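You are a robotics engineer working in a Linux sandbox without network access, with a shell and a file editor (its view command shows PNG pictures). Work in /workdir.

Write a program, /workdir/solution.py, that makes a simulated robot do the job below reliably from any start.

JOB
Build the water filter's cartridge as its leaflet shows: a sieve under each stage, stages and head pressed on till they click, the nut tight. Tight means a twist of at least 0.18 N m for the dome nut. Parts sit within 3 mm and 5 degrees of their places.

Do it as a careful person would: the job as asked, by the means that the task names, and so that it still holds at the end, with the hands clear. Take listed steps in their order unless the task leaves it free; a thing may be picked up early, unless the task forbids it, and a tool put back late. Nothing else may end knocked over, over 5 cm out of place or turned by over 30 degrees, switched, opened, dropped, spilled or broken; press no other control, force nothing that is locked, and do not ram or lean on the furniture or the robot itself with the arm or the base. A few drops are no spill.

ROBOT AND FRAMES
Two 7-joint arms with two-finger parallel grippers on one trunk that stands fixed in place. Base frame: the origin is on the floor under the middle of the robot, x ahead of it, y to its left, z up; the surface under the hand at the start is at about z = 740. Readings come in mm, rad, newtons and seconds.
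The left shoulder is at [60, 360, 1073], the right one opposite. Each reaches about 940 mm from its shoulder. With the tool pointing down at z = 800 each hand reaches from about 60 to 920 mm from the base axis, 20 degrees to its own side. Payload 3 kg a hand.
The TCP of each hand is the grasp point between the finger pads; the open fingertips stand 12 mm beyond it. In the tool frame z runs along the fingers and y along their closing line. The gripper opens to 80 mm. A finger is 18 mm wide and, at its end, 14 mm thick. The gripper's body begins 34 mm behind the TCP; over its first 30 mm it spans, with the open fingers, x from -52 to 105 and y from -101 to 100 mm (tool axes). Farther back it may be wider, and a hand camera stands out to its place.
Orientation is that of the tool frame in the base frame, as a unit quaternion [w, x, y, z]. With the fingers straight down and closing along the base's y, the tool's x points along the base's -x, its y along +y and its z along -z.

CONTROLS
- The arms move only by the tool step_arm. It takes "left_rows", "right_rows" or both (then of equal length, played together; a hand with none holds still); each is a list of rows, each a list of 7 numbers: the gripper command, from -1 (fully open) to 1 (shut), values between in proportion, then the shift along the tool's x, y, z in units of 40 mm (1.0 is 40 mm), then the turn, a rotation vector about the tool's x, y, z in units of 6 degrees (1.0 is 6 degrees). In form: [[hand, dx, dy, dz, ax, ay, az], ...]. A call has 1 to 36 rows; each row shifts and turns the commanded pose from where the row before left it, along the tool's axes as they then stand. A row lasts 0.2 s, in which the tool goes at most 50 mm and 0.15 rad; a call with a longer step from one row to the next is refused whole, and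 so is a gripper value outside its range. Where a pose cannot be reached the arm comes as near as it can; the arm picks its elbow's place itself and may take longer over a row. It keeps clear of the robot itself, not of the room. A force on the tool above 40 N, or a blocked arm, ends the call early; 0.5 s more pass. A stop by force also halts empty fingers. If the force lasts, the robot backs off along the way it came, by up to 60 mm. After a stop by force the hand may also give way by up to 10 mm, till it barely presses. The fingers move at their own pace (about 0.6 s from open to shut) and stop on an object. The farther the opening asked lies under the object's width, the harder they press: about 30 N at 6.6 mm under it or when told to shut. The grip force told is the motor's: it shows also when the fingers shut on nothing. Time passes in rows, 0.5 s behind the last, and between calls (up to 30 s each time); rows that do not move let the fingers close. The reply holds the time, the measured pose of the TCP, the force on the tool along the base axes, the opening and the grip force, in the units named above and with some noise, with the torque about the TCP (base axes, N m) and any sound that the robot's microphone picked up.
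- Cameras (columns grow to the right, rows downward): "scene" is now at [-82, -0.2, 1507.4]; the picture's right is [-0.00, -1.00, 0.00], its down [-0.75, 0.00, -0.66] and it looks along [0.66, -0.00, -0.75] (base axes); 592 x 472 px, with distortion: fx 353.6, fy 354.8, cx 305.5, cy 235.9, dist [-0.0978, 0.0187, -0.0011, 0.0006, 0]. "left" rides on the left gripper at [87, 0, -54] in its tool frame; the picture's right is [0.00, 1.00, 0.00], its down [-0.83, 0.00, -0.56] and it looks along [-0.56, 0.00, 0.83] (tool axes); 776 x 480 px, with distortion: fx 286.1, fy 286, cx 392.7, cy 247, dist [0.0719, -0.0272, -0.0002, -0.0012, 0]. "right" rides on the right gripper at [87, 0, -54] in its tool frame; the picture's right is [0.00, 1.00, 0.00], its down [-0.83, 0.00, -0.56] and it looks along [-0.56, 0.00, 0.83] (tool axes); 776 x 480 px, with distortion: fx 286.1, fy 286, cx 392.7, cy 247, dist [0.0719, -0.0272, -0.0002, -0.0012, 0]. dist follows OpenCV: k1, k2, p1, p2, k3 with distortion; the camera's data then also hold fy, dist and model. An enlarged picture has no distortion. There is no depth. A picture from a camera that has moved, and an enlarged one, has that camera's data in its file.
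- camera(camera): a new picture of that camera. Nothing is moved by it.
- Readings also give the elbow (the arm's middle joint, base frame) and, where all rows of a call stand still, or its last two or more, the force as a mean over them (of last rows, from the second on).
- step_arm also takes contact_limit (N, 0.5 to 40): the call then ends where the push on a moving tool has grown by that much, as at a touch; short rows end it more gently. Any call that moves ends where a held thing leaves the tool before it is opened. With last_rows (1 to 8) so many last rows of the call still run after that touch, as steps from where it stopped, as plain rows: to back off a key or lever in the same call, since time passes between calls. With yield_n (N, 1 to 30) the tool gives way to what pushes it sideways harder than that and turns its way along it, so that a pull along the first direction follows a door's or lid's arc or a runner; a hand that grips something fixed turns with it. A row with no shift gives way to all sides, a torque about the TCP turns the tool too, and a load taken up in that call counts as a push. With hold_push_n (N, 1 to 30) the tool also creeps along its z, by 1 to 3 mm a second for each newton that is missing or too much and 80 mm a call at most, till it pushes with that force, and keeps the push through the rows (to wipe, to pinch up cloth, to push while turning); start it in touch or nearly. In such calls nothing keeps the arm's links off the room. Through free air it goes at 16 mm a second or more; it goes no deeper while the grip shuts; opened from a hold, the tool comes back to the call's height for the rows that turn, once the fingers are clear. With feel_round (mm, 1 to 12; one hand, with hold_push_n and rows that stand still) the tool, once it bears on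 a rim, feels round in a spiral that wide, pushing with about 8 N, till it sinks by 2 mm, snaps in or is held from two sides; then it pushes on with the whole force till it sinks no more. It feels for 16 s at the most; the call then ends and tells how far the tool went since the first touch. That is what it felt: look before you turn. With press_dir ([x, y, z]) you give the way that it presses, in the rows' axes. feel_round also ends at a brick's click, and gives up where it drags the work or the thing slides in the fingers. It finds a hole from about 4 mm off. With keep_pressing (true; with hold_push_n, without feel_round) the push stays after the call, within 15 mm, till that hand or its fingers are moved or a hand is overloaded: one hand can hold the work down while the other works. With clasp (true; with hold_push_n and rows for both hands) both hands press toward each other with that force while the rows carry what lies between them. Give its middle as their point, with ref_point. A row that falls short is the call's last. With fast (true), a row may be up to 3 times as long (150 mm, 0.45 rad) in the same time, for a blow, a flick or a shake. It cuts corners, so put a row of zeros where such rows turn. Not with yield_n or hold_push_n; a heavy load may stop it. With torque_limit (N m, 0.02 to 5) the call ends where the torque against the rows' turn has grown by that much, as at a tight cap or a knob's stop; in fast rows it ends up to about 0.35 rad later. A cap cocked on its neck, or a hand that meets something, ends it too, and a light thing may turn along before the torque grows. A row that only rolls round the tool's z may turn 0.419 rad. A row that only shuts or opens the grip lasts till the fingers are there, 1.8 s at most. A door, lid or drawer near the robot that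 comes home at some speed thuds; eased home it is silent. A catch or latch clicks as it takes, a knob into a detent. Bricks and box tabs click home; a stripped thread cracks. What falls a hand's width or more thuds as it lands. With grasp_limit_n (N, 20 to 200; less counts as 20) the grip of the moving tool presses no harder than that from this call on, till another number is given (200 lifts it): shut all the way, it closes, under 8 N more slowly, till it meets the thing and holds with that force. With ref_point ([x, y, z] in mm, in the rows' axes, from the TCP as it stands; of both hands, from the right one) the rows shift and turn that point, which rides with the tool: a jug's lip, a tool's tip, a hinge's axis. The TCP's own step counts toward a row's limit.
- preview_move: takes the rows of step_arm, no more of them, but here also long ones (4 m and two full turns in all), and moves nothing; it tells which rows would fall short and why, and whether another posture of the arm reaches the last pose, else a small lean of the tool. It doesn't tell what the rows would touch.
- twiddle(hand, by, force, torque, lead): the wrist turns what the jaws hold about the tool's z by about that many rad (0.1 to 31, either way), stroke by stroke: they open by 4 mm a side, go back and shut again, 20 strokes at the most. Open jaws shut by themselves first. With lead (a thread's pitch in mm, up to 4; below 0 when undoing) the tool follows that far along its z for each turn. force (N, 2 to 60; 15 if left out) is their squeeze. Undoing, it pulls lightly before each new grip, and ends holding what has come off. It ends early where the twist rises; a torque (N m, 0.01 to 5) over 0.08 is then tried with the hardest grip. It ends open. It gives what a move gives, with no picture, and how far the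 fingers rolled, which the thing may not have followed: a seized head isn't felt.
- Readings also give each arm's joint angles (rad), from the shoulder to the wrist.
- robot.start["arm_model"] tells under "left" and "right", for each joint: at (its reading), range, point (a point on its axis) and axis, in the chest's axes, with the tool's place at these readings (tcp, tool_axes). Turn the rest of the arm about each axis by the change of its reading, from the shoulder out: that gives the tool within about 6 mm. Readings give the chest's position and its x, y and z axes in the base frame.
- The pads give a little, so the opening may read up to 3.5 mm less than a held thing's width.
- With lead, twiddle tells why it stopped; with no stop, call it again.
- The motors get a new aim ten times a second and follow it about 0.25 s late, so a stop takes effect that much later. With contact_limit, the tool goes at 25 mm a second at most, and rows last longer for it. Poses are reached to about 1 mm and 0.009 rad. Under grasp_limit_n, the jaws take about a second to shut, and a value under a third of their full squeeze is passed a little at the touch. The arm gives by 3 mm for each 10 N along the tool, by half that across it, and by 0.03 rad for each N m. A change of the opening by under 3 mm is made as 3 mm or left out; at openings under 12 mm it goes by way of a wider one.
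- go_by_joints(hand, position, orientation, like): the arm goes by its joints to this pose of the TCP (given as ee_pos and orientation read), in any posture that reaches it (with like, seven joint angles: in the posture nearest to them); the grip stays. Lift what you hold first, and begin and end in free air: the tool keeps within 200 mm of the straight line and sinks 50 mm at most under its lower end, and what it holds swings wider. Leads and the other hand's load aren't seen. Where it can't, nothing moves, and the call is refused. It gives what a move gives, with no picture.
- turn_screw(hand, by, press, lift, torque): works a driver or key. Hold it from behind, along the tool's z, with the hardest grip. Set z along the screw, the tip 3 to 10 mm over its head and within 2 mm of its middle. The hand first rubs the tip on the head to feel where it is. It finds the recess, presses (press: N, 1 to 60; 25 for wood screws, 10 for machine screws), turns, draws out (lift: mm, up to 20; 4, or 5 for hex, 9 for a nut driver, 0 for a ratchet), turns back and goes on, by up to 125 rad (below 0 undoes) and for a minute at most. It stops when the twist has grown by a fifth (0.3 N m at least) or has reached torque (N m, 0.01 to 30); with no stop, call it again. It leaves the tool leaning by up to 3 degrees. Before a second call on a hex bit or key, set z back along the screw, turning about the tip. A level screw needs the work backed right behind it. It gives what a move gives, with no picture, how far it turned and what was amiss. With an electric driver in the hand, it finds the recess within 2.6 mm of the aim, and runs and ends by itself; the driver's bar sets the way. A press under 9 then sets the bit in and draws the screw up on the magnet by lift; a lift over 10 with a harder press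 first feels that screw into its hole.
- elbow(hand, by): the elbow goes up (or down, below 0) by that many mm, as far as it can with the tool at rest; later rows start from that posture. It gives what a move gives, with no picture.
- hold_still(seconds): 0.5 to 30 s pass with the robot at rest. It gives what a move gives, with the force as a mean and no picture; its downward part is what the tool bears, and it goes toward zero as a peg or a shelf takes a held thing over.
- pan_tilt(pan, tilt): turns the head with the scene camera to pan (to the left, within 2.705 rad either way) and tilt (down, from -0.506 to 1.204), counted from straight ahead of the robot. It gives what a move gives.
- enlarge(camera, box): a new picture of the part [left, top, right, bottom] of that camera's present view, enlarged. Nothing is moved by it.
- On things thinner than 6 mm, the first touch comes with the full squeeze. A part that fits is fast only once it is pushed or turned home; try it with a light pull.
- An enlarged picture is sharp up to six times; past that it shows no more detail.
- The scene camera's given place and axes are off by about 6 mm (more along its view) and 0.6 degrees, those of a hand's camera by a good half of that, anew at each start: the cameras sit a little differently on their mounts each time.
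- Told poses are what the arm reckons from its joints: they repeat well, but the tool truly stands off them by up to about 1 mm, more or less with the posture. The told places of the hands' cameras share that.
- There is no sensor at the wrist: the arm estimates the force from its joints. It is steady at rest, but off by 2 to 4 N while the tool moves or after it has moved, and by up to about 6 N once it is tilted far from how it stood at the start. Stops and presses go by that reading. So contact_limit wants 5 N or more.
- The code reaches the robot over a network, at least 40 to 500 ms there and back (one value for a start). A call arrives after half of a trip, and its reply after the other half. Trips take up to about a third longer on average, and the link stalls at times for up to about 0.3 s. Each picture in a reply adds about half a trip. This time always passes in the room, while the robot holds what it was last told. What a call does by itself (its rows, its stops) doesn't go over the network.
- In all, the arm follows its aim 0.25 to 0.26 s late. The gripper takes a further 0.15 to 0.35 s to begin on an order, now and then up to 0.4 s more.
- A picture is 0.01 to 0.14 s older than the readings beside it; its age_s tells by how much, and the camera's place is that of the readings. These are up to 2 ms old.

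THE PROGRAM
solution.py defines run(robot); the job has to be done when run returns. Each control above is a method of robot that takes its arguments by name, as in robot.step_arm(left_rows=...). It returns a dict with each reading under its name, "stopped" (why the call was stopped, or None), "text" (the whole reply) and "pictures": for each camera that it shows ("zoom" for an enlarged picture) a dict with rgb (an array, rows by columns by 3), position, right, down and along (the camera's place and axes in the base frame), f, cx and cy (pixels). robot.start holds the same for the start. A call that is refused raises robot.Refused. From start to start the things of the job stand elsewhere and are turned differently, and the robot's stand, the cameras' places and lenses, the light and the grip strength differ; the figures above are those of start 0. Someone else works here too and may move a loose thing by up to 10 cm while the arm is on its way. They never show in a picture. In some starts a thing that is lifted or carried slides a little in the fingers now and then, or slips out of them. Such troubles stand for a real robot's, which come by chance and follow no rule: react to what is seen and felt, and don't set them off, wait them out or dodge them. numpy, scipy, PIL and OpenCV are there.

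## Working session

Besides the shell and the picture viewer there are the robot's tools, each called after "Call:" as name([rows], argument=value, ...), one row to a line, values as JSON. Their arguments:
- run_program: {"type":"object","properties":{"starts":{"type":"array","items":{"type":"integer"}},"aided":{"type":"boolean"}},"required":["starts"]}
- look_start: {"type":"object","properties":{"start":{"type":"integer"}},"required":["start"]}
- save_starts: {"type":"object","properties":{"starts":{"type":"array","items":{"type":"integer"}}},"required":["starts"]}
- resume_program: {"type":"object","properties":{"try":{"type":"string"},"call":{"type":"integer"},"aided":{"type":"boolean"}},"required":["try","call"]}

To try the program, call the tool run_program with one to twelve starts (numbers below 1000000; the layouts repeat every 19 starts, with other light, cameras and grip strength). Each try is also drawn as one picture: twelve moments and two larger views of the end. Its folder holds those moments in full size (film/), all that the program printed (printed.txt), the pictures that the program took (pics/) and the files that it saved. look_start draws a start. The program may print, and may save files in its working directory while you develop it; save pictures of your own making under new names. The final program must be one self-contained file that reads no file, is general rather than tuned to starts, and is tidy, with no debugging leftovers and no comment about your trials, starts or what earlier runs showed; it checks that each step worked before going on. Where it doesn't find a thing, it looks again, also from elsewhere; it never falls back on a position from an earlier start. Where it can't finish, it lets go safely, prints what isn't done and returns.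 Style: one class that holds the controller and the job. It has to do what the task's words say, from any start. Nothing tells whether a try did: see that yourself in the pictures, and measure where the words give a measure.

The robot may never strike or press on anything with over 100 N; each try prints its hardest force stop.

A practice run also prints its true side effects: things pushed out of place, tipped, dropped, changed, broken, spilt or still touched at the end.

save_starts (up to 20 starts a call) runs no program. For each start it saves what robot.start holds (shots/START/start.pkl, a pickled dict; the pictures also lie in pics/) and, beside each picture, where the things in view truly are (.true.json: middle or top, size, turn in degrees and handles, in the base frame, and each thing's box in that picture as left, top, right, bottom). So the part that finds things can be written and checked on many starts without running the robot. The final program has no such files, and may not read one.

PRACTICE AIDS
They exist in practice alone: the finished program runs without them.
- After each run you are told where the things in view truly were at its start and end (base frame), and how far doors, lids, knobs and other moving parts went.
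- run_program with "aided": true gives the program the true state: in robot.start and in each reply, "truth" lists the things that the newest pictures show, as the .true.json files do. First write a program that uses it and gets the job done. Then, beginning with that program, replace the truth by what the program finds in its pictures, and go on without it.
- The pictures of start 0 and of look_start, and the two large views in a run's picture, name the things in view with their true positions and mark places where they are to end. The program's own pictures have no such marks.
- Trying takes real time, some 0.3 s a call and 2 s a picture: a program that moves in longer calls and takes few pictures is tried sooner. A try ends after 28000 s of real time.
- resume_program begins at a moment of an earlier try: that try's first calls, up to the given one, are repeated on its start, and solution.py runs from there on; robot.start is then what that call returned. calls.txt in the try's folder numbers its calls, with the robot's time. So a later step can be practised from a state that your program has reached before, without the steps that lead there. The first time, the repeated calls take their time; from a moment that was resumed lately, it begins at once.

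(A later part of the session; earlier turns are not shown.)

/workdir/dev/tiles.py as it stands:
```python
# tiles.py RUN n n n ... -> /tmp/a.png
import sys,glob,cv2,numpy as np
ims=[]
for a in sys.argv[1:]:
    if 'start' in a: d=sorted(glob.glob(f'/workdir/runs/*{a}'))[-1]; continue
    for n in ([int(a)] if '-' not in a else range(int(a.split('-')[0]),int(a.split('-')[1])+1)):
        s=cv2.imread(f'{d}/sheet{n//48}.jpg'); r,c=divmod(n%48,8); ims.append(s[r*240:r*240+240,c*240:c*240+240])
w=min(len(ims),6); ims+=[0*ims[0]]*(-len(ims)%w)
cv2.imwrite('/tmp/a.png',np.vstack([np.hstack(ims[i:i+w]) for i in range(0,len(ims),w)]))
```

Call:
run_program(starts=[188,207,226,245,264,154,173,192,118,125,127,132])

```text
start 188: the program ran to its end; ended at 1028 s after 534 calls; force stops 0; side effects: none; picture: runs/033_start188/film.png
truly, at the start (base frame, mm): sieve disc middle [690.0, 77.0, 758.0], turned -86.0 degrees; sieve disc middle [679.0, 161.0, 758.0], turned -86.0 degrees; sieve disc middle [603.0, 101.0, 758.0], turned -86.0 degrees; sieve disc middle [527.0, 174.0, 753.0], turned -133.0 degrees; rubber seal middle [629.0, -188.0, 762.0], turned -86.0 degrees; ceramic dome middle [721.0, -329.0, 774.0], turned 88.0 degrees; clay bead stage middle [821.0, -372.0, 775.0], turned 89.0 degrees; sand stage middle [636.0, 304.0, 770.0], turned -107.0 degrees; zeolite stage middle [843.0, -266.0, 775.0], turned 68.0 degrees; carbon stage middle [788.0, 128.0, 775.0], turned 118.0 degrees; cartridge head middle [480.0, 93.0, 760.0], turned -178.0 degrees; dome nut middle [887.0, -192.0, 749.0], turned -94.0 degrees; mineral stone cage middle [704.0, -47.0, 784.0], turned -86.0 degrees; filter parts board middle [704.0, -47.0, 750.0],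 turned -86.0 degrees; syrup stand leaflet middle [961.0, 197.0, 873.0], turned -86.0 degrees; filter cartridge leaflet middle [1001.0, -249.0, 873.0], turned -85.0 degrees
truly, at the end (base frame, mm): sieve disc middle [708.0, -49.0, 808.0], turned -11.0 degrees; sieve disc middle [708.0, -50.0, 879.0], turned -104.0 degrees; sieve disc middle [708.0, -50.0, 844.0], turned -94.0 degrees; sieve disc middle [708.0, -49.0, 914.0], turned -126.0 degrees; rubber seal middle [708.0, -49.0, 974.0], turned -88.0 degrees; ceramic dome middle [708.0, -49.0, 999.0], turned 112.0 degrees; clay bead stage middle [708.0, -49.0, 829.0], turned 100.0 degrees; sand stage middle [708.0, -49.0, 864.0], turned -52.0 degrees; zeolite stage middle [708.0, -49.0, 899.0], turned 92.0 degrees; carbon stage middle [708.0, -49.0, 934.0], turned 100.0 degrees; cartridge head middle [708.0, -49.0, 988.0], turned 72.0 degrees; dome nut middle [708.0, -49.0, 1032.0], turned 133.0 degrees
Setback: there is no clear way for the left arm.
The cartridge is built.

start 207: the program ran to its end; ended at 1218 s after 643 calls; force stops 0; side effects: none; picture: runs/033_start207/film.png
truly, at the start (base frame, mm): sieve disc middle [690.0, 77.0, 758.0], turned -86.0 degrees; sieve disc middle [679.0, 161.0, 758.0], turned -86.0 degrees; sieve disc middle [603.0, 101.0, 758.0], turned -86.0 degrees; sieve disc middle [527.0, 174.0, 753.0], turned -133.0 degrees; rubber seal middle [630.0, -188.0, 762.0], turned -86.0 degrees; ceramic dome middle [721.0, -329.0, 774.0], turned 88.0 degrees; clay bead stage middle [821.0, -372.0, 775.0], turned 89.0 degrees; sand stage middle [636.0, 305.0, 770.0], turned -106.0 degrees; zeolite stage middle [843.0, -266.0, 775.0], turned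 68.0 degrees; carbon stage middle [788.0, 128.0, 775.0], turned 118.0 degrees; cartridge head middle [480.0, 93.0, 760.0], turned -178.0 degrees; dome nut middle [887.0, -192.0, 749.0], turned -94.0 degrees; mineral stone cage middle [704.0, -47.0, 784.0], turned -86.0 degrees
truly, at the end (base frame, mm): sieve disc middle [708.0, -47.0, 808.0], turned -7.0 degrees; sieve disc middle [709.0, -46.0, 879.0], turned -104.0 degrees; sieve disc middle [708.0, -46.0, 844.0], turned -88.0 degrees; sieve disc middle [708.0, -47.0, 914.0], turned -126.0 degrees; rubber seal middle [709.0, -47.0, 974.0], turned -133.0 degrees; ceramic dome middle [708.0, -47.0, 999.0], turned 112.0 degrees; clay bead stage middle [708.0, -47.0, 829.0], turned 101.0 degrees; sand stage middle [708.0, -47.0, 864.0], turned -52.0 degrees; zeolite stage middle [708.0, -47.0, 899.0], turned 93.0 degrees; carbon stage middle [708.0, -47.0, 934.0], turned 99.0 degrees; cartridge head middle [708.0, -47.0, 988.0], turned 71.0 degrees; dome nut middle [708.0, -47.0, 1032.0], turned -61.0 degrees
Setback: there is no clear way for the left arm.
Setback: the seal left the hand.
Setback: the nut left the hand.
The cartridge is built.

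start 226: the program ran to its end; ended at 1127 s after 564 calls; force stops 0; side effects: none; picture: runs/033_start226/film.png
truly, at the start (base frame, mm): sieve disc middle [690.0, 77.0, 758.0], turned -86.0 degrees; sieve disc middle [679.0, 161.0, 758.0], turned -86.0 degrees; sieve disc middle [603.0, 101.0, 758.0], turned -86.0 degrees; sieve disc middle [527.0, 174.0, 753.0], turned -133.0 degrees; rubber seal middle [629.0, -188.0, 762.0], turned -86.0 degrees; ceramic dome middle [721.0, -329.0, 774.0], turned 88.0 degrees; clay bead stage middle [821.0, -372.0, 775.0], turned 89.0 degrees; sand stage middle [636.0, 304.0, 770.0], turned -107.0 degrees; zeolite stage middle [843.0, -266.0, 775.0], turned 68.0 degrees; carbon stage middle [788.0, 128.0, 775.0], turned 118.0 degrees; cartridge head middle [480.0, 93.0, 760.0], turned -178.0 degrees; dome nut middle [887.0, -192.0, 749.0], turned -94.0 degrees; mineral stone cage middle [704.0, -47.0, 784.0], turned -86.0 degrees; filter parts board middle [704.0, -47.0, 750.0], turned -86.0 degrees
truly, at the end (base frame, mm): sieve disc middle [707.0, -48.0, 808.0], turned -13.0 degrees; sieve disc middle [709.0, -48.0, 879.0], turned 95.0 degrees; sieve disc middle [708.0, -48.0, 844.0], turned -88.0 degrees; sieve disc middle [708.0, -48.0, 914.0], turned -129.0 degrees; rubber seal middle [709.0, -47.0, 974.0], turned -78.0 degrees; ceramic dome middle [708.0, -48.0, 999.0], turned 111.0 degrees; clay bead stage middle [708.0, -48.0, 829.0], turned 101.0 degrees; sand stage middle [708.0, -48.0, 864.0], turned -52.0 degrees; zeolite stage middle [708.0, -48.0, 899.0], turned 92.0 degrees; carbon stage middle [708.0, -48.0, 934.0], turned 100.0 degrees; cartridge head middle [708.0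, -48.0, 988.0], turned 71.0 degrees; dome nut middle [708.0, -48.0, 1032.0], turned -64.0 degrees
Setback: there is no clear way for the left arm.
Setback: the sieve is not where it was.
Setback: there is no clear way for the left arm.
Setback: the fingers did not close on the nut.
The cartridge is built.

start 245: the program ran to its end; ended at 294 s after 170 calls; force stops 0; side effects: none; picture: runs/033_start245/film.png
truly, at the start (base frame, mm): sieve disc middle [690.0, 77.0, 758.0], turned -86.0 degrees; sieve disc middle [679.0, 161.0, 758.0], turned -86.0 degrees; sieve disc middle [603.0, 101.0, 758.0], turned -86.0 degrees; sieve disc middle [527.0, 174.0, 753.0], turned -133.0 degrees; rubber seal middle [629.0, -188.0, 762.0], turned -86.0 degrees; ceramic dome middle [721.0, -329.0, 774.0], turned 88.0 degrees; clay bead stage middle [821.0, -372.0, 775.0], turned 89.0 degrees; sand stage middle [636.0, 304.0, 770.0], turned -107.0 degrees; zeolite stage middle [843.0, -266.0, 775.0], turned 68.0 degrees; carbon stage middle [788.0, 128.0, 775.0], turned 118.0 degrees; cartridge head middle [480.0, 93.0, 760.0], turned -178.0 degrees; dome nut middle [887.0, -192.0, 749.0], turned -94.0 degrees; mineral stone cage middle [704.0, -47.0, 784.0], turned -86.0 degrees; syrup stand leaflet middle [961.0, 197.0, 873.0], turned -86.0 degrees; filter parts board middle [704.0, -47.0, 750.0], turned -86.0 degrees
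truly, at the end (base frame, mm): sieve disc middle [690.0, 77.0, 758.0], turned -86.0 degrees; sieve disc middle [679.0, 161.0, 758.0], turned -86.0 degrees; sieve disc middle [603.0, 101.0, 758.0], turned -86.0 degrees; sieve disc middle [527.0, 174.0, 753.0], turned -133.0 degrees; rubber seal middle [629.0, -188.0, 762.0], turned -86.0 degrees; ceramic dome middle [721.0, -329.0, 774.0], turned 88.0 degrees; clay bead stage middle [821.0, -372.0, 775.0], turned 89.0 degrees; sand stage middle [636.0, 304.0, 770.0], turned -107.0 degrees; zeolite stage middle [843.0, -266.0, 775.0], turned 68.0 degrees; carbon stage middle [788.0, 128.0, 775.0], turned 118.0 degrees; cartridge head middle [480.0, 93.0, 760.0], turned -178.0 degrees; dome nut middle [887.0, -192.0, 749.0], turned -94.0 degrees
Setback: the left camera's pictures of the cage do not agree.
Setback: the left camera's pictures of the cage do not agree.
Setback: the left camera's pictures of the cage do not agree.
Setback: the left camera's pictures of the cage do not agree.
Setback: the left camera's pictures of the cage do not agree.
Setback: the left camera's pictures of the cage do not agree.
Setback: the left camera's pictures of the cage do not agree.
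Setback: the left camera's pictures of the cage do not agree.
Not done: finding the parts, laying the parts out, fitting the sieve, fitting the clay stage, fitting the sieve, fitting the sand stage, fitting the sieve, fitting the zeolite stage, fitting the sieve, fitting the carbon stage, fitting the head, fitting the seal, fitting the dome, fitting the nut, tightening the nut

start 264: the program ran to its end; ended at 1018 s after 553 calls; force stops 0; side effects: none; picture: runs/033_start264/film.png
truly, at the start (base frame, mm): sieve disc middle [690.0, 77.0, 758.0], turned -86.0 degrees; sieve disc middle [679.0, 161.0, 758.0], turned -86.0 degrees; sieve disc middle [603.0, 101.0, 758.0], turned -86.0 degrees; sieve disc middle [527.0, 174.0, 753.0], turned -133.0 degrees; rubber seal middle [630.0, -188.0, 762.0], turned -86.0 degrees; ceramic dome middle [721.0, -329.0, 774.0], turned 88.0 degrees; clay bead stage middle [821.0, -372.0, 775.0], turned 89.0 degrees; sand stage middle [636.0, 305.0, 770.0], turned -106.0 degrees; zeolite stage middle [843.0, -266.0, 775.0], turned 68.0 degrees; carbon stage middle [788.0, 128.0, 775.0], turned 118.0 degrees; cartridge head middle [480.0, 93.0, 760.0], turned -178.0 degrees; dome nut middle [887.0, -192.0, 749.0], turned -94.0 degrees; mineral stone cage middle [704.0, -47.0, 784.0], turned -86.0 degrees; filter parts board middle [704.0, -47.0, 750.0], turned -86.0 degrees
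truly, at the end (base frame, mm): sieve disc middle [710.0, -46.0, 808.0], turned -9.0 degrees; sieve disc middle [711.0, -46.0, 879.0], turned -104.0 degrees; sieve disc middle [710.0, -46.0, 844.0], turned -88.0 degrees; sieve disc middle [710.0, -46.0, 914.0], turned -138.0 degrees; rubber seal middle [711.0, -46.0, 974.0], turned -89.0 degrees; ceramic dome middle [711.0, -46.0, 999.0], turned 111.0 degrees; clay bead stage middle [710.0, -46.0, 829.0], turned 100.0 degrees; sand stage middle [710.0, -46.0, 864.0], turned -50.0 degrees; zeolite stage middle [710.0, -46.0, 899.0], turned 93.0 degrees; carbon stage middle [710.0, -46.0, 934.0], turned 100.0 degrees; cartridge head middle [710.0, -46.0, 988.0], turned 71.0 degrees; dome nut middle [710.0, -46.0, 1032.0], turned 109.0 degrees
Setback: there is no clear way for the left arm.
Setback: the sieve is not where it was.
The cartridge is built.

start 154: the program ran to its end; ended at 1294 s after 641 calls; force stops 0; side effects: none; picture: runs/033_start154/film.png
truly, at the start (base frame, mm): sieve disc middle [498.0, -37.0, 747.0], turned 116.0 degrees; sieve disc middle [680.0, -9.0, 758.0], turned 101.0 degrees; sieve disc middle [579.0, -25.0, 758.0], turned -87.0 degrees; sieve disc middle [638.0, 160.0, 758.0], turned 55.0 degrees; rubber seal middle [601.0, -315.0, 762.0], turned -87.0 degrees; ceramic dome middle [682.0, -444.0, 774.0], turned 112.0 degrees; clay bead stage middle [803.0, -231.0, 775.0], turned -155.0 degrees; sand stage middle [762.0, -39.0, 775.0], turned 15.0 degrees; zeolite stage middle [818.0, -405.0, 775.0], turned -178.0 degrees; carbon stage middle [765.0, 130.0, 775.0], turned -144.0 degrees; cartridge head middle [685.0, -299.0, 793.0], turned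 -87.0 degrees; dome nut middle [856.0, -528.0, 748.0], turned 37.0 degrees; mineral stone cage middle [678.0, -175.0, 784.0], turned -87.0 degrees; filter parts board middle [678.0, -175.0, 750.0], turned -87.0 degrees
truly, at the end (base frame, mm): sieve disc middle [682.0, -175.0, 879.0], turned 89.0 degrees; sieve disc middle [681.0, -175.0, 808.0], turned -17.0 degrees; sieve disc middle [681.0, -174.0, 844.0], turned -130.0 degrees; sieve disc middle [681.0, -174.0, 914.0], turned 24.0 degrees; rubber seal middle [682.0, -175.0, 974.0], turned -88.0 degrees; ceramic dome middle [681.0, -175.0, 999.0], turned 140.0 degrees; clay bead stage middle [681.0, -175.0, 829.0], turned -152.0 degrees; sand stage middle [681.0, -175.0, 864.0], turned 1.0 degrees; zeolite stage middle [681.0, -175.0, 899.0], turned -152.0 degrees; carbon stage middle [681.0, -175.0, 934.0], turned 54.0 degrees; cartridge head middle [681.0, -175.0, 988.0], turned -120.0 degrees; dome nut middle [681.0, -175.0, 1032.0], turned -70.0 degrees
Setback: the zeolite stage left the hand.
Setback: the zeolite stage left the hand.
Setback: the zeolite stage left the hand.
Setback: the carbon stage left the hand.
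Setback: the right arm was stopped on its way.
The cartridge is built.

start 173: the program ran to its end; ended at 983 s after 546 calls; force stops 0; side effects: none; picture: runs/033_start173/film.png
truly, at the start (base frame, mm): sieve disc middle [498.0, -37.0, 747.0], turned 116.0 degrees; sieve disc middle [680.0, -9.0, 758.0], turned 101.0 degrees; sieve disc middle [579.0, -25.0, 758.0], turned -87.0 degrees; sieve disc middle [638.0, 159.0, 758.0], turned 55.0 degrees; rubber seal middle [601.0, -315.0, 762.0], turned -87.0 degrees; ceramic dome middle [682.0, -444.0, 774.0], turned 112.0 degrees; clay bead stage middle [802.0, -231.0, 775.0], turned -155.0 degrees; sand stage middle [762.0, -40.0, 775.0], turned 15.0 degrees; zeolite stage middle [818.0, -405.0, 775.0], turned -178.0 degrees; carbon stage middle [765.0, 130.0, 775.0], turned -144.0 degrees; cartridge head middle [685.0, -300.0, 793.0], turned -87.0 degrees; dome nut middle [856.0, -528.0, 748.0], turned 37.0 degrees; mineral stone cage middle [678.0, -175.0, 784.0], turned -87.0 degrees; filter parts board middle [678.0, -175.0, 750.0], turned -87.0 degrees
truly, at the end (base frame, mm): sieve disc middle [680.0, -174.0, 879.0], turned 56.0 degrees; sieve disc middle [682.0, -174.0, 808.0], turned -18.0 degrees; sieve disc middle [681.0, -174.0, 844.0], turned -131.0 degrees; sieve disc middle [681.0, -174.0, 914.0], turned 26.0 degrees; rubber seal middle [683.0, -174.0, 974.0], turned -98.0 degrees; ceramic dome middle [682.0, -174.0, 999.0], turned 141.0 degrees; clay bead stage middle [682.0, -174.0, 829.0], turned -154.0 degrees; sand stage middle [682.0, -174.0, 864.0], turned 0.0 degrees; zeolite stage middle [682.0, -174.0, 899.0], turned -163.0 degrees; carbon stage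 middle [682.0, -174.0, 934.0], turned -172.0 degrees; cartridge head middle [682.0, -174.0, 988.0], turned -120.0 degrees; dome nut middle [682.0, -174.0, 1032.0], turned -69.0 degrees
Setback: the fingers did not close on the sieve.
Setback: the right arm was stopped on its way.
The cartridge is built.

start 192: the program ran to its end; ended at 1143 s after 570 calls; force stops 0; side effects: none; picture: runs/033_start192/film.png
truly, at the start (base frame, mm): sieve disc middle [498.0, -37.0, 747.0], turned 116.0 degrees; sieve disc middle [680.0, -9.0, 758.0], turned 101.0 degrees; sieve disc middle [579.0, -25.0, 758.0], turned -87.0 degrees; sieve disc middle [638.0, 159.0, 758.0], turned 55.0 degrees; rubber seal middle [601.0, -315.0, 762.0], turned -87.0 degrees; ceramic dome middle [682.0, -444.0, 774.0], turned 112.0 degrees; clay bead stage middle [802.0, -231.0, 775.0], turned -155.0 degrees; sand stage middle [762.0, -40.0, 775.0], turned 15.0 degrees; zeolite stage middle [818.0, -405.0, 775.0], turned -178.0 degrees; carbon stage middle [765.0, 130.0, 775.0], turned -144.0 degrees; cartridge head middle [685.0, -300.0, 793.0], turned -87.0 degrees; dome nut middle [856.0, -528.0, 748.0], turned 37.0 degrees; mineral stone cage middle [678.0, -175.0, 784.0], turned -87.0 degrees; filter parts board middle [678.0, -175.0, 750.0], turned -87.0 degrees; filter cartridge leaflet middle [965.0, -383.0, 873.0], turned -87.0 degrees
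truly, at the end (base frame, mm): sieve disc middle [683.0, -175.0, 879.0], turned 99.0 degrees; sieve disc middle [683.0, -175.0, 808.0], turned -17.0 degrees; sieve disc middle [684.0, -175.0, 844.0], turned -131.0 degrees; sieve disc middle [682.0, -175.0, 914.0], turned 22.0 degrees; rubber seal middle [684.0, -175.0, 974.0], turned -96.0 degrees; ceramic dome middle [684.0, -175.0, 999.0], turned 134.0 degrees; clay bead stage middle [683.0, -175.0, 829.0], turned -155.0 degrees; sand stage middle [683.0, -175.0, 864.0], turned -2.0 degrees; zeolite stage middle [683.0, -175.0, 899.0], turned -167.0 degrees; carbon stage middle [683.0, -175.0, 934.0], turned 32.0 degrees; cartridge head middle [683.0, -175.0, 988.0], turned -126.0 degrees; dome nut middle [683.0, -175.0, 1032.0], turned 113.0 degrees
Setback: the left camera's pictures of the cage do not agree.
Setback: the nut is not where it was.
The cartridge is built.

start 118: the program ran to its end; ended at 871 s after 490 calls; force stops 0; side effects: none; picture: runs/033_start118/film.png
truly, at the start (base frame, mm): sieve disc middle [650.0, 61.0, 758.0], turned -94.0 degrees; sieve disc middle [652.0, 146.0, 758.0], turned -94.0 degrees; sieve disc middle [397.0, 16.0, 747.0], turned -171.0 degrees; sieve disc middle [543.0, 201.0, 758.0], turned 153.0 degrees; rubber seal middle [550.0, -192.0, 762.0], turned -94.0 degrees; ceramic dome middle [728.0, -444.0, 762.0], turned -82.0 degrees; clay bead stage middle [591.0, -352.0, 775.0], turned -49.0 degrees; sand stage middle [779.0, -34.0, 775.0], turned -2.0 degrees; zeolite stage middle [723.0, -198.0, 775.0], turned -143.0 degrees; carbon stage middle [735.0, 139.0, 775.0], turned -100.0 degrees; cartridge head middle [389.0,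 -287.0, 760.0], turned 76.0 degrees; dome nut middle [456.0, -288.0, 748.0], turned -138.0 degrees; mineral stone cage middle [646.0, -64.0, 784.0], turned -94.0 degrees; filter cartridge leaflet middle [896.0, -334.0, 873.0], turned -96.0 degrees; filter parts board middle [646.0, -64.0, 750.0], turned -94.0 degrees
truly, at the end (base frame, mm): sieve disc middle [648.0, -64.0, 808.0], turned -45.0 degrees; sieve disc middle [648.0, -63.0, 844.0], turned 34.0 degrees; sieve disc middle [648.0, -64.0, 879.0], turned 172.0 degrees; sieve disc middle [648.0, -64.0, 914.0], turned 131.0 degrees; rubber seal middle [649.0, -64.0, 974.0], turned -89.0 degrees; ceramic dome middle [648.0, -64.0, 999.0], turned -41.0 degrees; clay bead stage middle [648.0, -64.0, 829.0], turned -23.0 degrees; sand stage middle [648.0, -64.0, 864.0], turned 54.0 degrees; zeolite stage middle [648.0, -64.0, 899.0], turned -132.0 degrees; carbon stage middle [648.0, -64.0, 934.0], turned -122.0 degrees; cartridge head middle [648.0, -64.0, 988.0], turned 163.0 degrees; dome nut middle [648.0, -64.0, 1032.0], turned -73.0 degrees
The cartridge is built.

start 125: the program ran to its end; ended at 307 s after 170 calls; force stops 0; side effects: none; picture: runs/033_start125/film.png
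truly, at the start (base frame, mm): sieve disc middle [657.0, 61.0, 758.0], turned -88.0 degrees; sieve disc middle [671.0, 132.0, 758.0], turned -10.0 degrees; sieve disc middle [495.0, 138.0, 747.0], turned -140.0 degrees; sieve disc middle [570.0, 160.0, 758.0], turned 172.0 degrees; rubber seal middle [588.0, -202.0, 762.0], turned -88.0 degrees; ceramic dome middle [785.0, 2.0, 774.0], turned 168.0 degrees; clay bead stage middle [515.0, -283.0, 769.0], turned 106.0 degrees; sand stage middle [804.0, -99.0, 775.0], turned 92.0 degrees; zeolite stage middle [665.0, -383.0, 775.0], turned 78.0 degrees; carbon stage middle [691.0, 263.0, 775.0], turned -47.0 degrees; cartridge head middle [673.0, -189.0, 793.0], turned -88.0 degrees; dome nut middle [782.0, -417.0, 753.0], turned 95.0 degrees; mineral stone cage middle [667.0, -64.0, 784.0], turned -88.0 degrees; filter parts board middle [667.0, -64.0, 750.0], turned -88.0 degrees; filter cartridge leaflet middle [950.0, -277.0, 873.0], turned -88.0 degrees; syrup stand leaflet middle [931.0, 172.0, 873.0], turned -88.0 degrees
truly, at the end (base frame, mm): sieve disc middle [657.0, 61.0, 758.0], turned -88.0 degrees; sieve disc middle [671.0, 132.0, 758.0], turned -10.0 degrees; sieve disc middle [495.0, 138.0, 747.0], turned -140.0 degrees; sieve disc middle [570.0, 160.0, 758.0], turned 172.0 degrees; rubber seal middle [588.0, -202.0, 762.0], turned -88.0 degrees; ceramic dome middle [785.0, 2.0, 774.0], turned 168.0 degrees; clay bead stage middle [515.0, -283.0, 769.0], turned 106.0 degrees; sand stage middle [804.0, -99.0, 775.0], turned 92.0 degrees; zeolite stage middle [665.0, -383.0, 775.0], turned 78.0 degrees; carbon stage middle [691.0, 263.0, 775.0], turned -47.0 degrees; cartridge head middle [673.0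, -189.0, 793.0], turned -88.0 degrees; dome nut middle [782.0, -417.0, 753.0], turned 95.0 degrees
Setback: the left camera's pictures of the cage do not agree.
Setback: the left camera's pictures of the cage do not agree.
Setback: the left camera's pictures of the cage do not agree.
Setback: the left camera's pictures of the cage do not agree.
Setback: the left camera's pictures of the cage do not agree.
Setback: the left camera's pictures of the cage do not agree.
Setback: the left camera's pictures of the cage do not agree.
Setback: the left camera's pictures of the cage do not agree.
Not done: finding the parts, laying the parts out, fitting the sieve, fitting the clay stage, fitting the sieve, fitting the sand stage, fitting the sieve, fitting the zeolite stage, fitting the sieve, fitting the carbon stage, fitting the head, fitting the seal, fitting the dome, fitting the nut, tightening the nut

start 127: the program ran to its end; ended at 897 s after 495 calls; force stops 0; side effects: none; picture: runs/033_start127/film.png
truly, at the start (base frame, mm): sieve disc middle [694.0, 134.0, 758.0], turned -96.0 degrees; sieve disc middle [697.0, 220.0, 758.0], turned -96.0 degrees; sieve disc middle [628.0, 167.0, 758.0], turned -16.0 degrees; sieve disc middle [571.0, 313.0, 757.0], turned 106.0 degrees; rubber seal middle [588.0, -116.0, 762.0], turned -96.0 degrees; ceramic dome middle [807.0, -126.0, 774.0], turned -92.0 degrees; clay bead stage middle [699.0, -357.0, 769.0], turned 60.0 degrees; sand stage middle [668.0, 401.0, 768.0], turned -177.0 degrees; zeolite stage middle [806.0, -2.0, 775.0], turned 170.0 degrees; carbon stage middle [779.0, 339.0, 775.0], turned -83.0 degrees; cartridge head middle [469.0, -116.0, 760.0], turned -175.0 degrees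; dome nut middle [620.0, -276.0, 762.0], turned -75.0 degrees; mineral stone cage middle [686.0, 10.0, 784.0], turned -96.0 degrees; filter cartridge leaflet middle [936.0, -241.0, 873.0], turned -96.0 degrees; filter parts board middle [686.0, 10.0, 750.0], turned -96.0 degrees
truly, at the end (base frame, mm): sieve disc middle [689.0, 9.0, 808.0], turned -64.0 degrees; sieve disc middle [688.0, 9.0, 879.0], turned -126.0 degrees; sieve disc middle [689.0, 9.0, 844.0], turned -31.0 degrees; sieve disc middle [688.0, 10.0, 914.0], turned -65.0 degrees; rubber seal middle [690.0, 9.0, 974.0], turned -96.0 degrees; ceramic dome middle [689.0, 10.0, 999.0], turned -48.0 degrees; clay bead stage middle [689.0, 9.0, 829.0], turned 5.0 degrees; sand stage middle [689.0, 9.0, 864.0], turned 72.0 degrees; zeolite stage middle [689.0, 9.0, 899.0], turned -162.0 degrees; carbon stage middle [689.0, 9.0, 934.0], turned -113.0 degrees; cartridge head middle [689.0, 9.0, 988.0], turned -154.0 degrees; dome nut middle [689.0, 9.0, 1032.0], turned 109.0 degrees
Setback: the left camera's pictures of the cage do not agree.
The cartridge is built.

start 132: the program ran to its end; ended at 1033 s after 514 calls; force stops 0; side effects: none; picture: runs/033_start132/film.png
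truly, at the start (base frame, mm): sieve disc middle [693.0, 74.0, 758.0], turned -96.0 degrees; sieve disc middle [698.0, 159.0, 758.0], turned -96.0 degrees; sieve disc middle [612.0, 113.0, 758.0], turned -96.0 degrees; sieve disc middle [541.0, 219.0, 747.0], turned 120.0 degrees; rubber seal middle [586.0, -176.0, 762.0], turned -96.0 degrees; ceramic dome middle [580.0, -276.0, 774.0], turned -25.0 degrees; clay bead stage middle [764.0, -286.0, 775.0], turned -105.0 degrees; sand stage middle [789.0, 124.0, 775.0], turned -96.0 degrees; zeolite stage middle [760.0, -429.0, 768.0], turned 59.0 degrees; carbon stage middle [832.0, 325.0, 769.0], turned -18.0 degrees; cartridge head middle [675.0, -205.0, 772.0], turned -14.0 degrees; dome nut middle [644.0, -405.0, 750.0], turned -21.0 degrees; mineral stone cage middle [685.0, -51.0, 784.0], turned -96.0 degrees; filter parts board middle [685.0, -51.0, 750.0], turned -96.0 degrees
truly, at the end (base frame, mm): sieve disc middle [687.0, -50.0, 808.0], turned -25.0 degrees; sieve disc middle [687.0, -51.0, 879.0], turned -114.0 degrees; sieve disc middle [686.0, -50.0, 844.0], turned -99.0 degrees; sieve disc middle [686.0, -51.0, 914.0], turned 71.0 degrees; rubber seal middle [687.0, -50.0, 974.0], turned -119.0 degrees; ceramic dome middle [687.0, -51.0, 999.0], turned -17.0 degrees; clay bead stage middle [687.0, -51.0, 829.0], turned -79.0 degrees; sand stage middle [687.0, -51.0, 864.0], turned -115.0 degrees; zeolite stage middle [687.0, -51.0, 899.0], turned 84.0 degrees; carbon stage middle [687.0, -51.0, 934.0], turned 29.0 degrees; cartridge head middle [687.0, -51.0, 988.0], turned -77.0 degrees; dome nut middle [687.0, -51.0, 1032.0], turned 120.0 degrees
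Setback: the fingers did not close on the nut.
The cartridge is built.
```

```bash
cd /workdir && for r in 033_start245 033_start125 033_start192 033_start127 030_start135; do echo == $r; grep -E "mount|seek#|tower#|board" runs/$r/log.txt | head -9 | cut -c1-200; done; head -24 runs/033_start245/log.txt | cut -c1-160; python3 dev/tiles.py 033_start245 0-5 033_start125 0-5 033_start192 0-5 030_start135 0-5
```

```text
== 033_start245
[11s c7]  board (np.float64(141.36708068847656), np.float64(341.6506042480469), 0) [706.7 -57.4] 4.3 [(array([869.5, 185.3]), 4.3), (array([ 910. , -266.4]), 6.3)]
[11s c8]   seek#0 find_tower cage mark 0.75 score 9108 at [708.  -51.7 749.9] tilt 0.0 vs guess [ 2.1  2.1 -2.1]
[11s c9]  tower#1 cage [708.2 -51.5 749.7] 0.76
[35s c21] mount [ 7.1 -0.8  1.9] [0.48, -0.09, -0.27] [704.4 -48.7 752. ] 0.3
[49s c28]  board (np.float64(141.19720458984375), np.float64(341.6491394042969), 0) [706.7 -57.5] 4.3 [(array([869.2, 185.3]), 4.3), (array([ 909.9, -266.3]), 6.3)]
[49s c29]   seek#6 find_tower cage mark 0.77 score 9533 at [707.1 -55.5 754.8] tilt 0.0 vs guess [1.2 0.8 2.8]
[49s c30]  tower#7 cage [707.2 -55.6 754.7] 0.8
[72s c42] mount [ 6.9 -2.3  1.9] [0.16, 0.02, -0.03] [704.2 -48.4 752. ] 0.27
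[85s c49]  board (np.float64(141.2576141357422), np.float64(341.70953369140625), 0) [706.4 -57.6] 4.3 [(array([868.9, 185.3]), 4.3), (array([ 909.7, -266.4]), 6.3)]
== 033_start125
[11s c7]  board (np.float64(147.23959350585938), np.float64(349.7124938964844), 0) [668.2 -67.5] 2.4 [(array([841.6, 170. ]), 2.4), (array([ 864.9, -289.5]), 2.4)]
[11s c8]   seek#0 find_tower cage mark 0.75 score 9246 at [662.5 -59.9 752.7] tilt 0.0 vs guess [1.8 1.4 0.7]
[11s c9]  tower#1 cage [662.7 -59.8 752.5] 0.76
[36s c21] mount [ 7.4 -9.5 -1. ] [-1.58, -1.12, 0.15] [666.1 -63.4 752. ] 0.24
[50s c28]  board (np.float64(147.13449096679688), np.float64(349.97930908203125), 0) [668.2 -66.9] 2.4 [(array([841.6, 170.5]), 2.4), (array([ 864.7, -288.9]), 2.4)]
[50s c29]   seek#6 find_tower cage mark 0.75 score 9147 at [662.5 -60.1 753. ] tilt 0.0 vs guess [1.8 1.  1. ]
[50s c30]  tower#7 cage [662.6 -60.  752.9] 0.77
[75s c42] mount [  7.3 -10.6  -1.4] [-1.86, -1.09, 0.34] [666.1 -63.3 752. ] 0.27
[88s c49]  board (np.float64(147.13449096679688), np.float64(349.87518310546875), 0) [667.9 -67. ] 2.4 [(array([841.3, 170.4]), 2.4), (array([ 864.5, -289. ]), 2.4)]
== 033_start192
[12s c7]  board (np.float64(144.0032501220703), np.float64(339.1190490722656), 0) [ 672.6 -172.5] 3.2 [(array([841.6,  67.2]), 3.2), (array([ 867.4, -398.4]), 1.2)]
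[12s c8]   seek#0 find_tower cage mark 0.78 score 10290 at [ 679.  -171.6  750.7] tilt 0.0 vs guess [ 0.7  0.4 -1.3]
[12s c9]  tower#1 cage [ 679.  -171.5  750.6] 0.82
[35s c21] mount [5.2 5.4 4.9] [0.21, -0.74, 0.35] [ 678.8 -174.7  752. ] 0.16
[48s c28]  board (np.float64(143.89186096191406), np.float64(346.7843933105469), 0) [ 673.8 -179.8] 3.1 [(array([841.9,  62.7]), 4.1), (array([ 869.8, -399.6]), 3.1)]
[48s c29]   seek#6 find_tower cage mark 0.72 score 8630 at [ 670.9 -178.6  757.7] tilt 0.0 vs guess [0.1 5.3 5.7]
[48s c30]  tower#7 cage [ 671.1 -178.7  757.6] 0.74
[72s c42] mount [1.1 4.6 5.2] [-0.02, 0.27, -0.2] [ 678.3 -175.9  752. ] 0.72
[90s c52] mount [-1.  -2.3 -1.8] [-0.2, -0.28, 0.11] [ 677.8 -174.9  752. ] 0.77
== 033_start127
[11s c7]  board (np.float64(141.85072326660156), np.float64(345.0611267089844), 0) [683.6  10.6] -5.8 [(array([887.8, 221. ]), -5.8), (array([ 841.2, -236.7]), -5.8)]
[11s c8]   seek#0 find_tower cage mark 0.77 score 9688 at [684.7   6.7 754.7] tilt 0.0 vs guess [-1.2  0.3  2.7]
[11s c9]  tower#1 cage [684.7   6.5 754.6] 0.8
[32s c21] mount [5.7 1.5 4.3] [-0.01, -0.19, -0.01] [687.   10.9 752. ] 0.41
[45s c28]  board (np.float64(141.9965362548828), np.float64(344.6296081542969), 0) [683.6  11. ] -5.8 [(array([887.9, 221.4]), -5.8), (array([ 841.3, -236.3]), -5.8)]
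[45s c29]   seek#6 find_tower cage mark 0.78 score 9633 at [684.8   6.8 754.1] tilt 0.0 vs guess [1.5 0.7 2.1]
[45s c30]  tower#7 cage [684.9   6.8 753.9] 0.8
[65s c42] mount [5.8 1.5 4.3] [0.01, -0.27, -0.05] [687.   10.9 752. ] 0.51
[84s c53] mount [-0.4  2.1  3.7] [-0.04, -0.18, -0.23] [685.8   9.6 752. ] 0.78
== 030_start135
[12s c7]  board (np.float64(144.87582397460938), np.float64(345.75341796875), 0) [ 679.2 -179.1] 3.7 [(array([848.7,  62.5]), 3.7), (array([ 879.6, -396.5]), 3.7)]
[12s c8]   seek#0 find_tower cage mark 0.74 score 9481 at [ 684.1 -180.5  753.9] tilt 0.0 vs guess [0.7 1.5 1.9]
[12s c9]  tower#1 cage [ 684.1 -180.4  753.7] 0.79
[35s c21] mount [-1.5  0.2  6.4] [-0.21, -0.39, -0.1] [ 679.  -178.8  752. ] 0.16
[47s c28]  board (np.float64(144.9716339111328), np.float64(345.3609313964844), 0) [ 678.4 -178.2] 3.8 [(array([846.9,  63.4]), 3.8), (array([ 878. , -395.6]), 3.8)]
[47s c29]   seek#6 find_tower cage mark 0.78 score 9823 at [ 675.  -174.3  755. ] tilt 0.0 vs guess [-0.7  4.5  3. ]
[47s c30]  tower#7 cage [ 675.1 -174.3  755. ] 0.8
[68s c42] mount [1.7 2.1 5.8] [-0.05, -0.36, 0.12] [ 677.8 -175.1  752. ] 0.77
[86s c52] mount [ 1.  -3.8  1.3] [0.39, 0.54, 0.23] [ 678.1 -175.4  752. ] 0.77
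[3s c1]     step l 8  [ 400.7  449.7 1099.9] F [ 0.1 -0.9  0.3] Mz -0.13 0.06 w 80.0 0  
[5s c2]     step r 6  [ 400.1 -450.2 1099.5] F [ 0.6  0.4 -1.7] Mz -0.09 0.15 w 80.0 0  
[5s c2] find_tower
[8s c3]     step l 8  [ 600.4  209.6 1150.7] F [ 0.6  0.2 -0.4] Mz -0.07 0.16 w 80.0 0  
[10s c4]     step r 7  [ 599.2 -269.  1150.2] F [-0.3 -0.5 -0.1] Mz 0.04 0.11 w 80.0 0  
[11s c5]     hold_still None
[11s c7]  board (np.float64(141.36708068847656), np.float64(341.6506042480469), 0) [706.7 -57.4] 4.3 [(array([869.5, 185.3]), 4.3), (array([ 910. , -266.4]), 6.
[11s c8]   seek#0 find_tower cage mark 0.75 score 9108 at [708.  -51.7 749.9] tilt 0.0 vs guess [ 2.1  2.1 -2.1]
[11s c9]  tower#1 cage [708.2 -51.5 749.7] 0.76
[21s c12]     step r 7  [ 400.7 -449.8 1098.7] F [ 0.2 -0.2  0.6] Mz -0.07 0.19 w 80.0 0  
[21s c12] calibrate left
[24s c13]     step l 14  [751.7 -68.9 956.7] F [-0.2  0.7 -0.5] Mz -0.04 0.17 w 80.0 0  
[26s c14]     hold_still None
[29s c16]     step l 9  [708.3 -51.9 909.4] F [ 0.4  0.8 -1. ] Mz 0.02 0.12 w 80.0 0  
[30s c17]     hold_still None
[33s c19]     step l 9  [741.4 -82.  956.9] F [ 1.6  0.2 -0.9] Mz -0.19 0.15 w 80.0 0  
[35s c20]     hold_still None
[35s c21] mount [ 7.1 -0.8  1.9] [0.48, -0.09, -0.27] [704.4 -48.7 752. ] 0.3
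[35s c21] !! calibrate the left camera's pictures of the cage do not agree
[40s c22]     step l 15  [ 401.4  450.4 1099.7] F [ 0.9  0.9 -0.4] Mz -0.09 0.17 w 80.0 0  
[42s c23]     go_by_joints None
[42s c23] find_tower
[45s c24]     step l 8  [ 600.6  182.7 1148.4] F [ 0.4  0.  -1.5] Mz 0.13 0.12 w 80.0 0  
[48s c25]     step r 6  [ 599.6 -298.5 1150.3] F [0.3 0.8 0.2] Mz 0.14 0.11 w 80.0 0  
```

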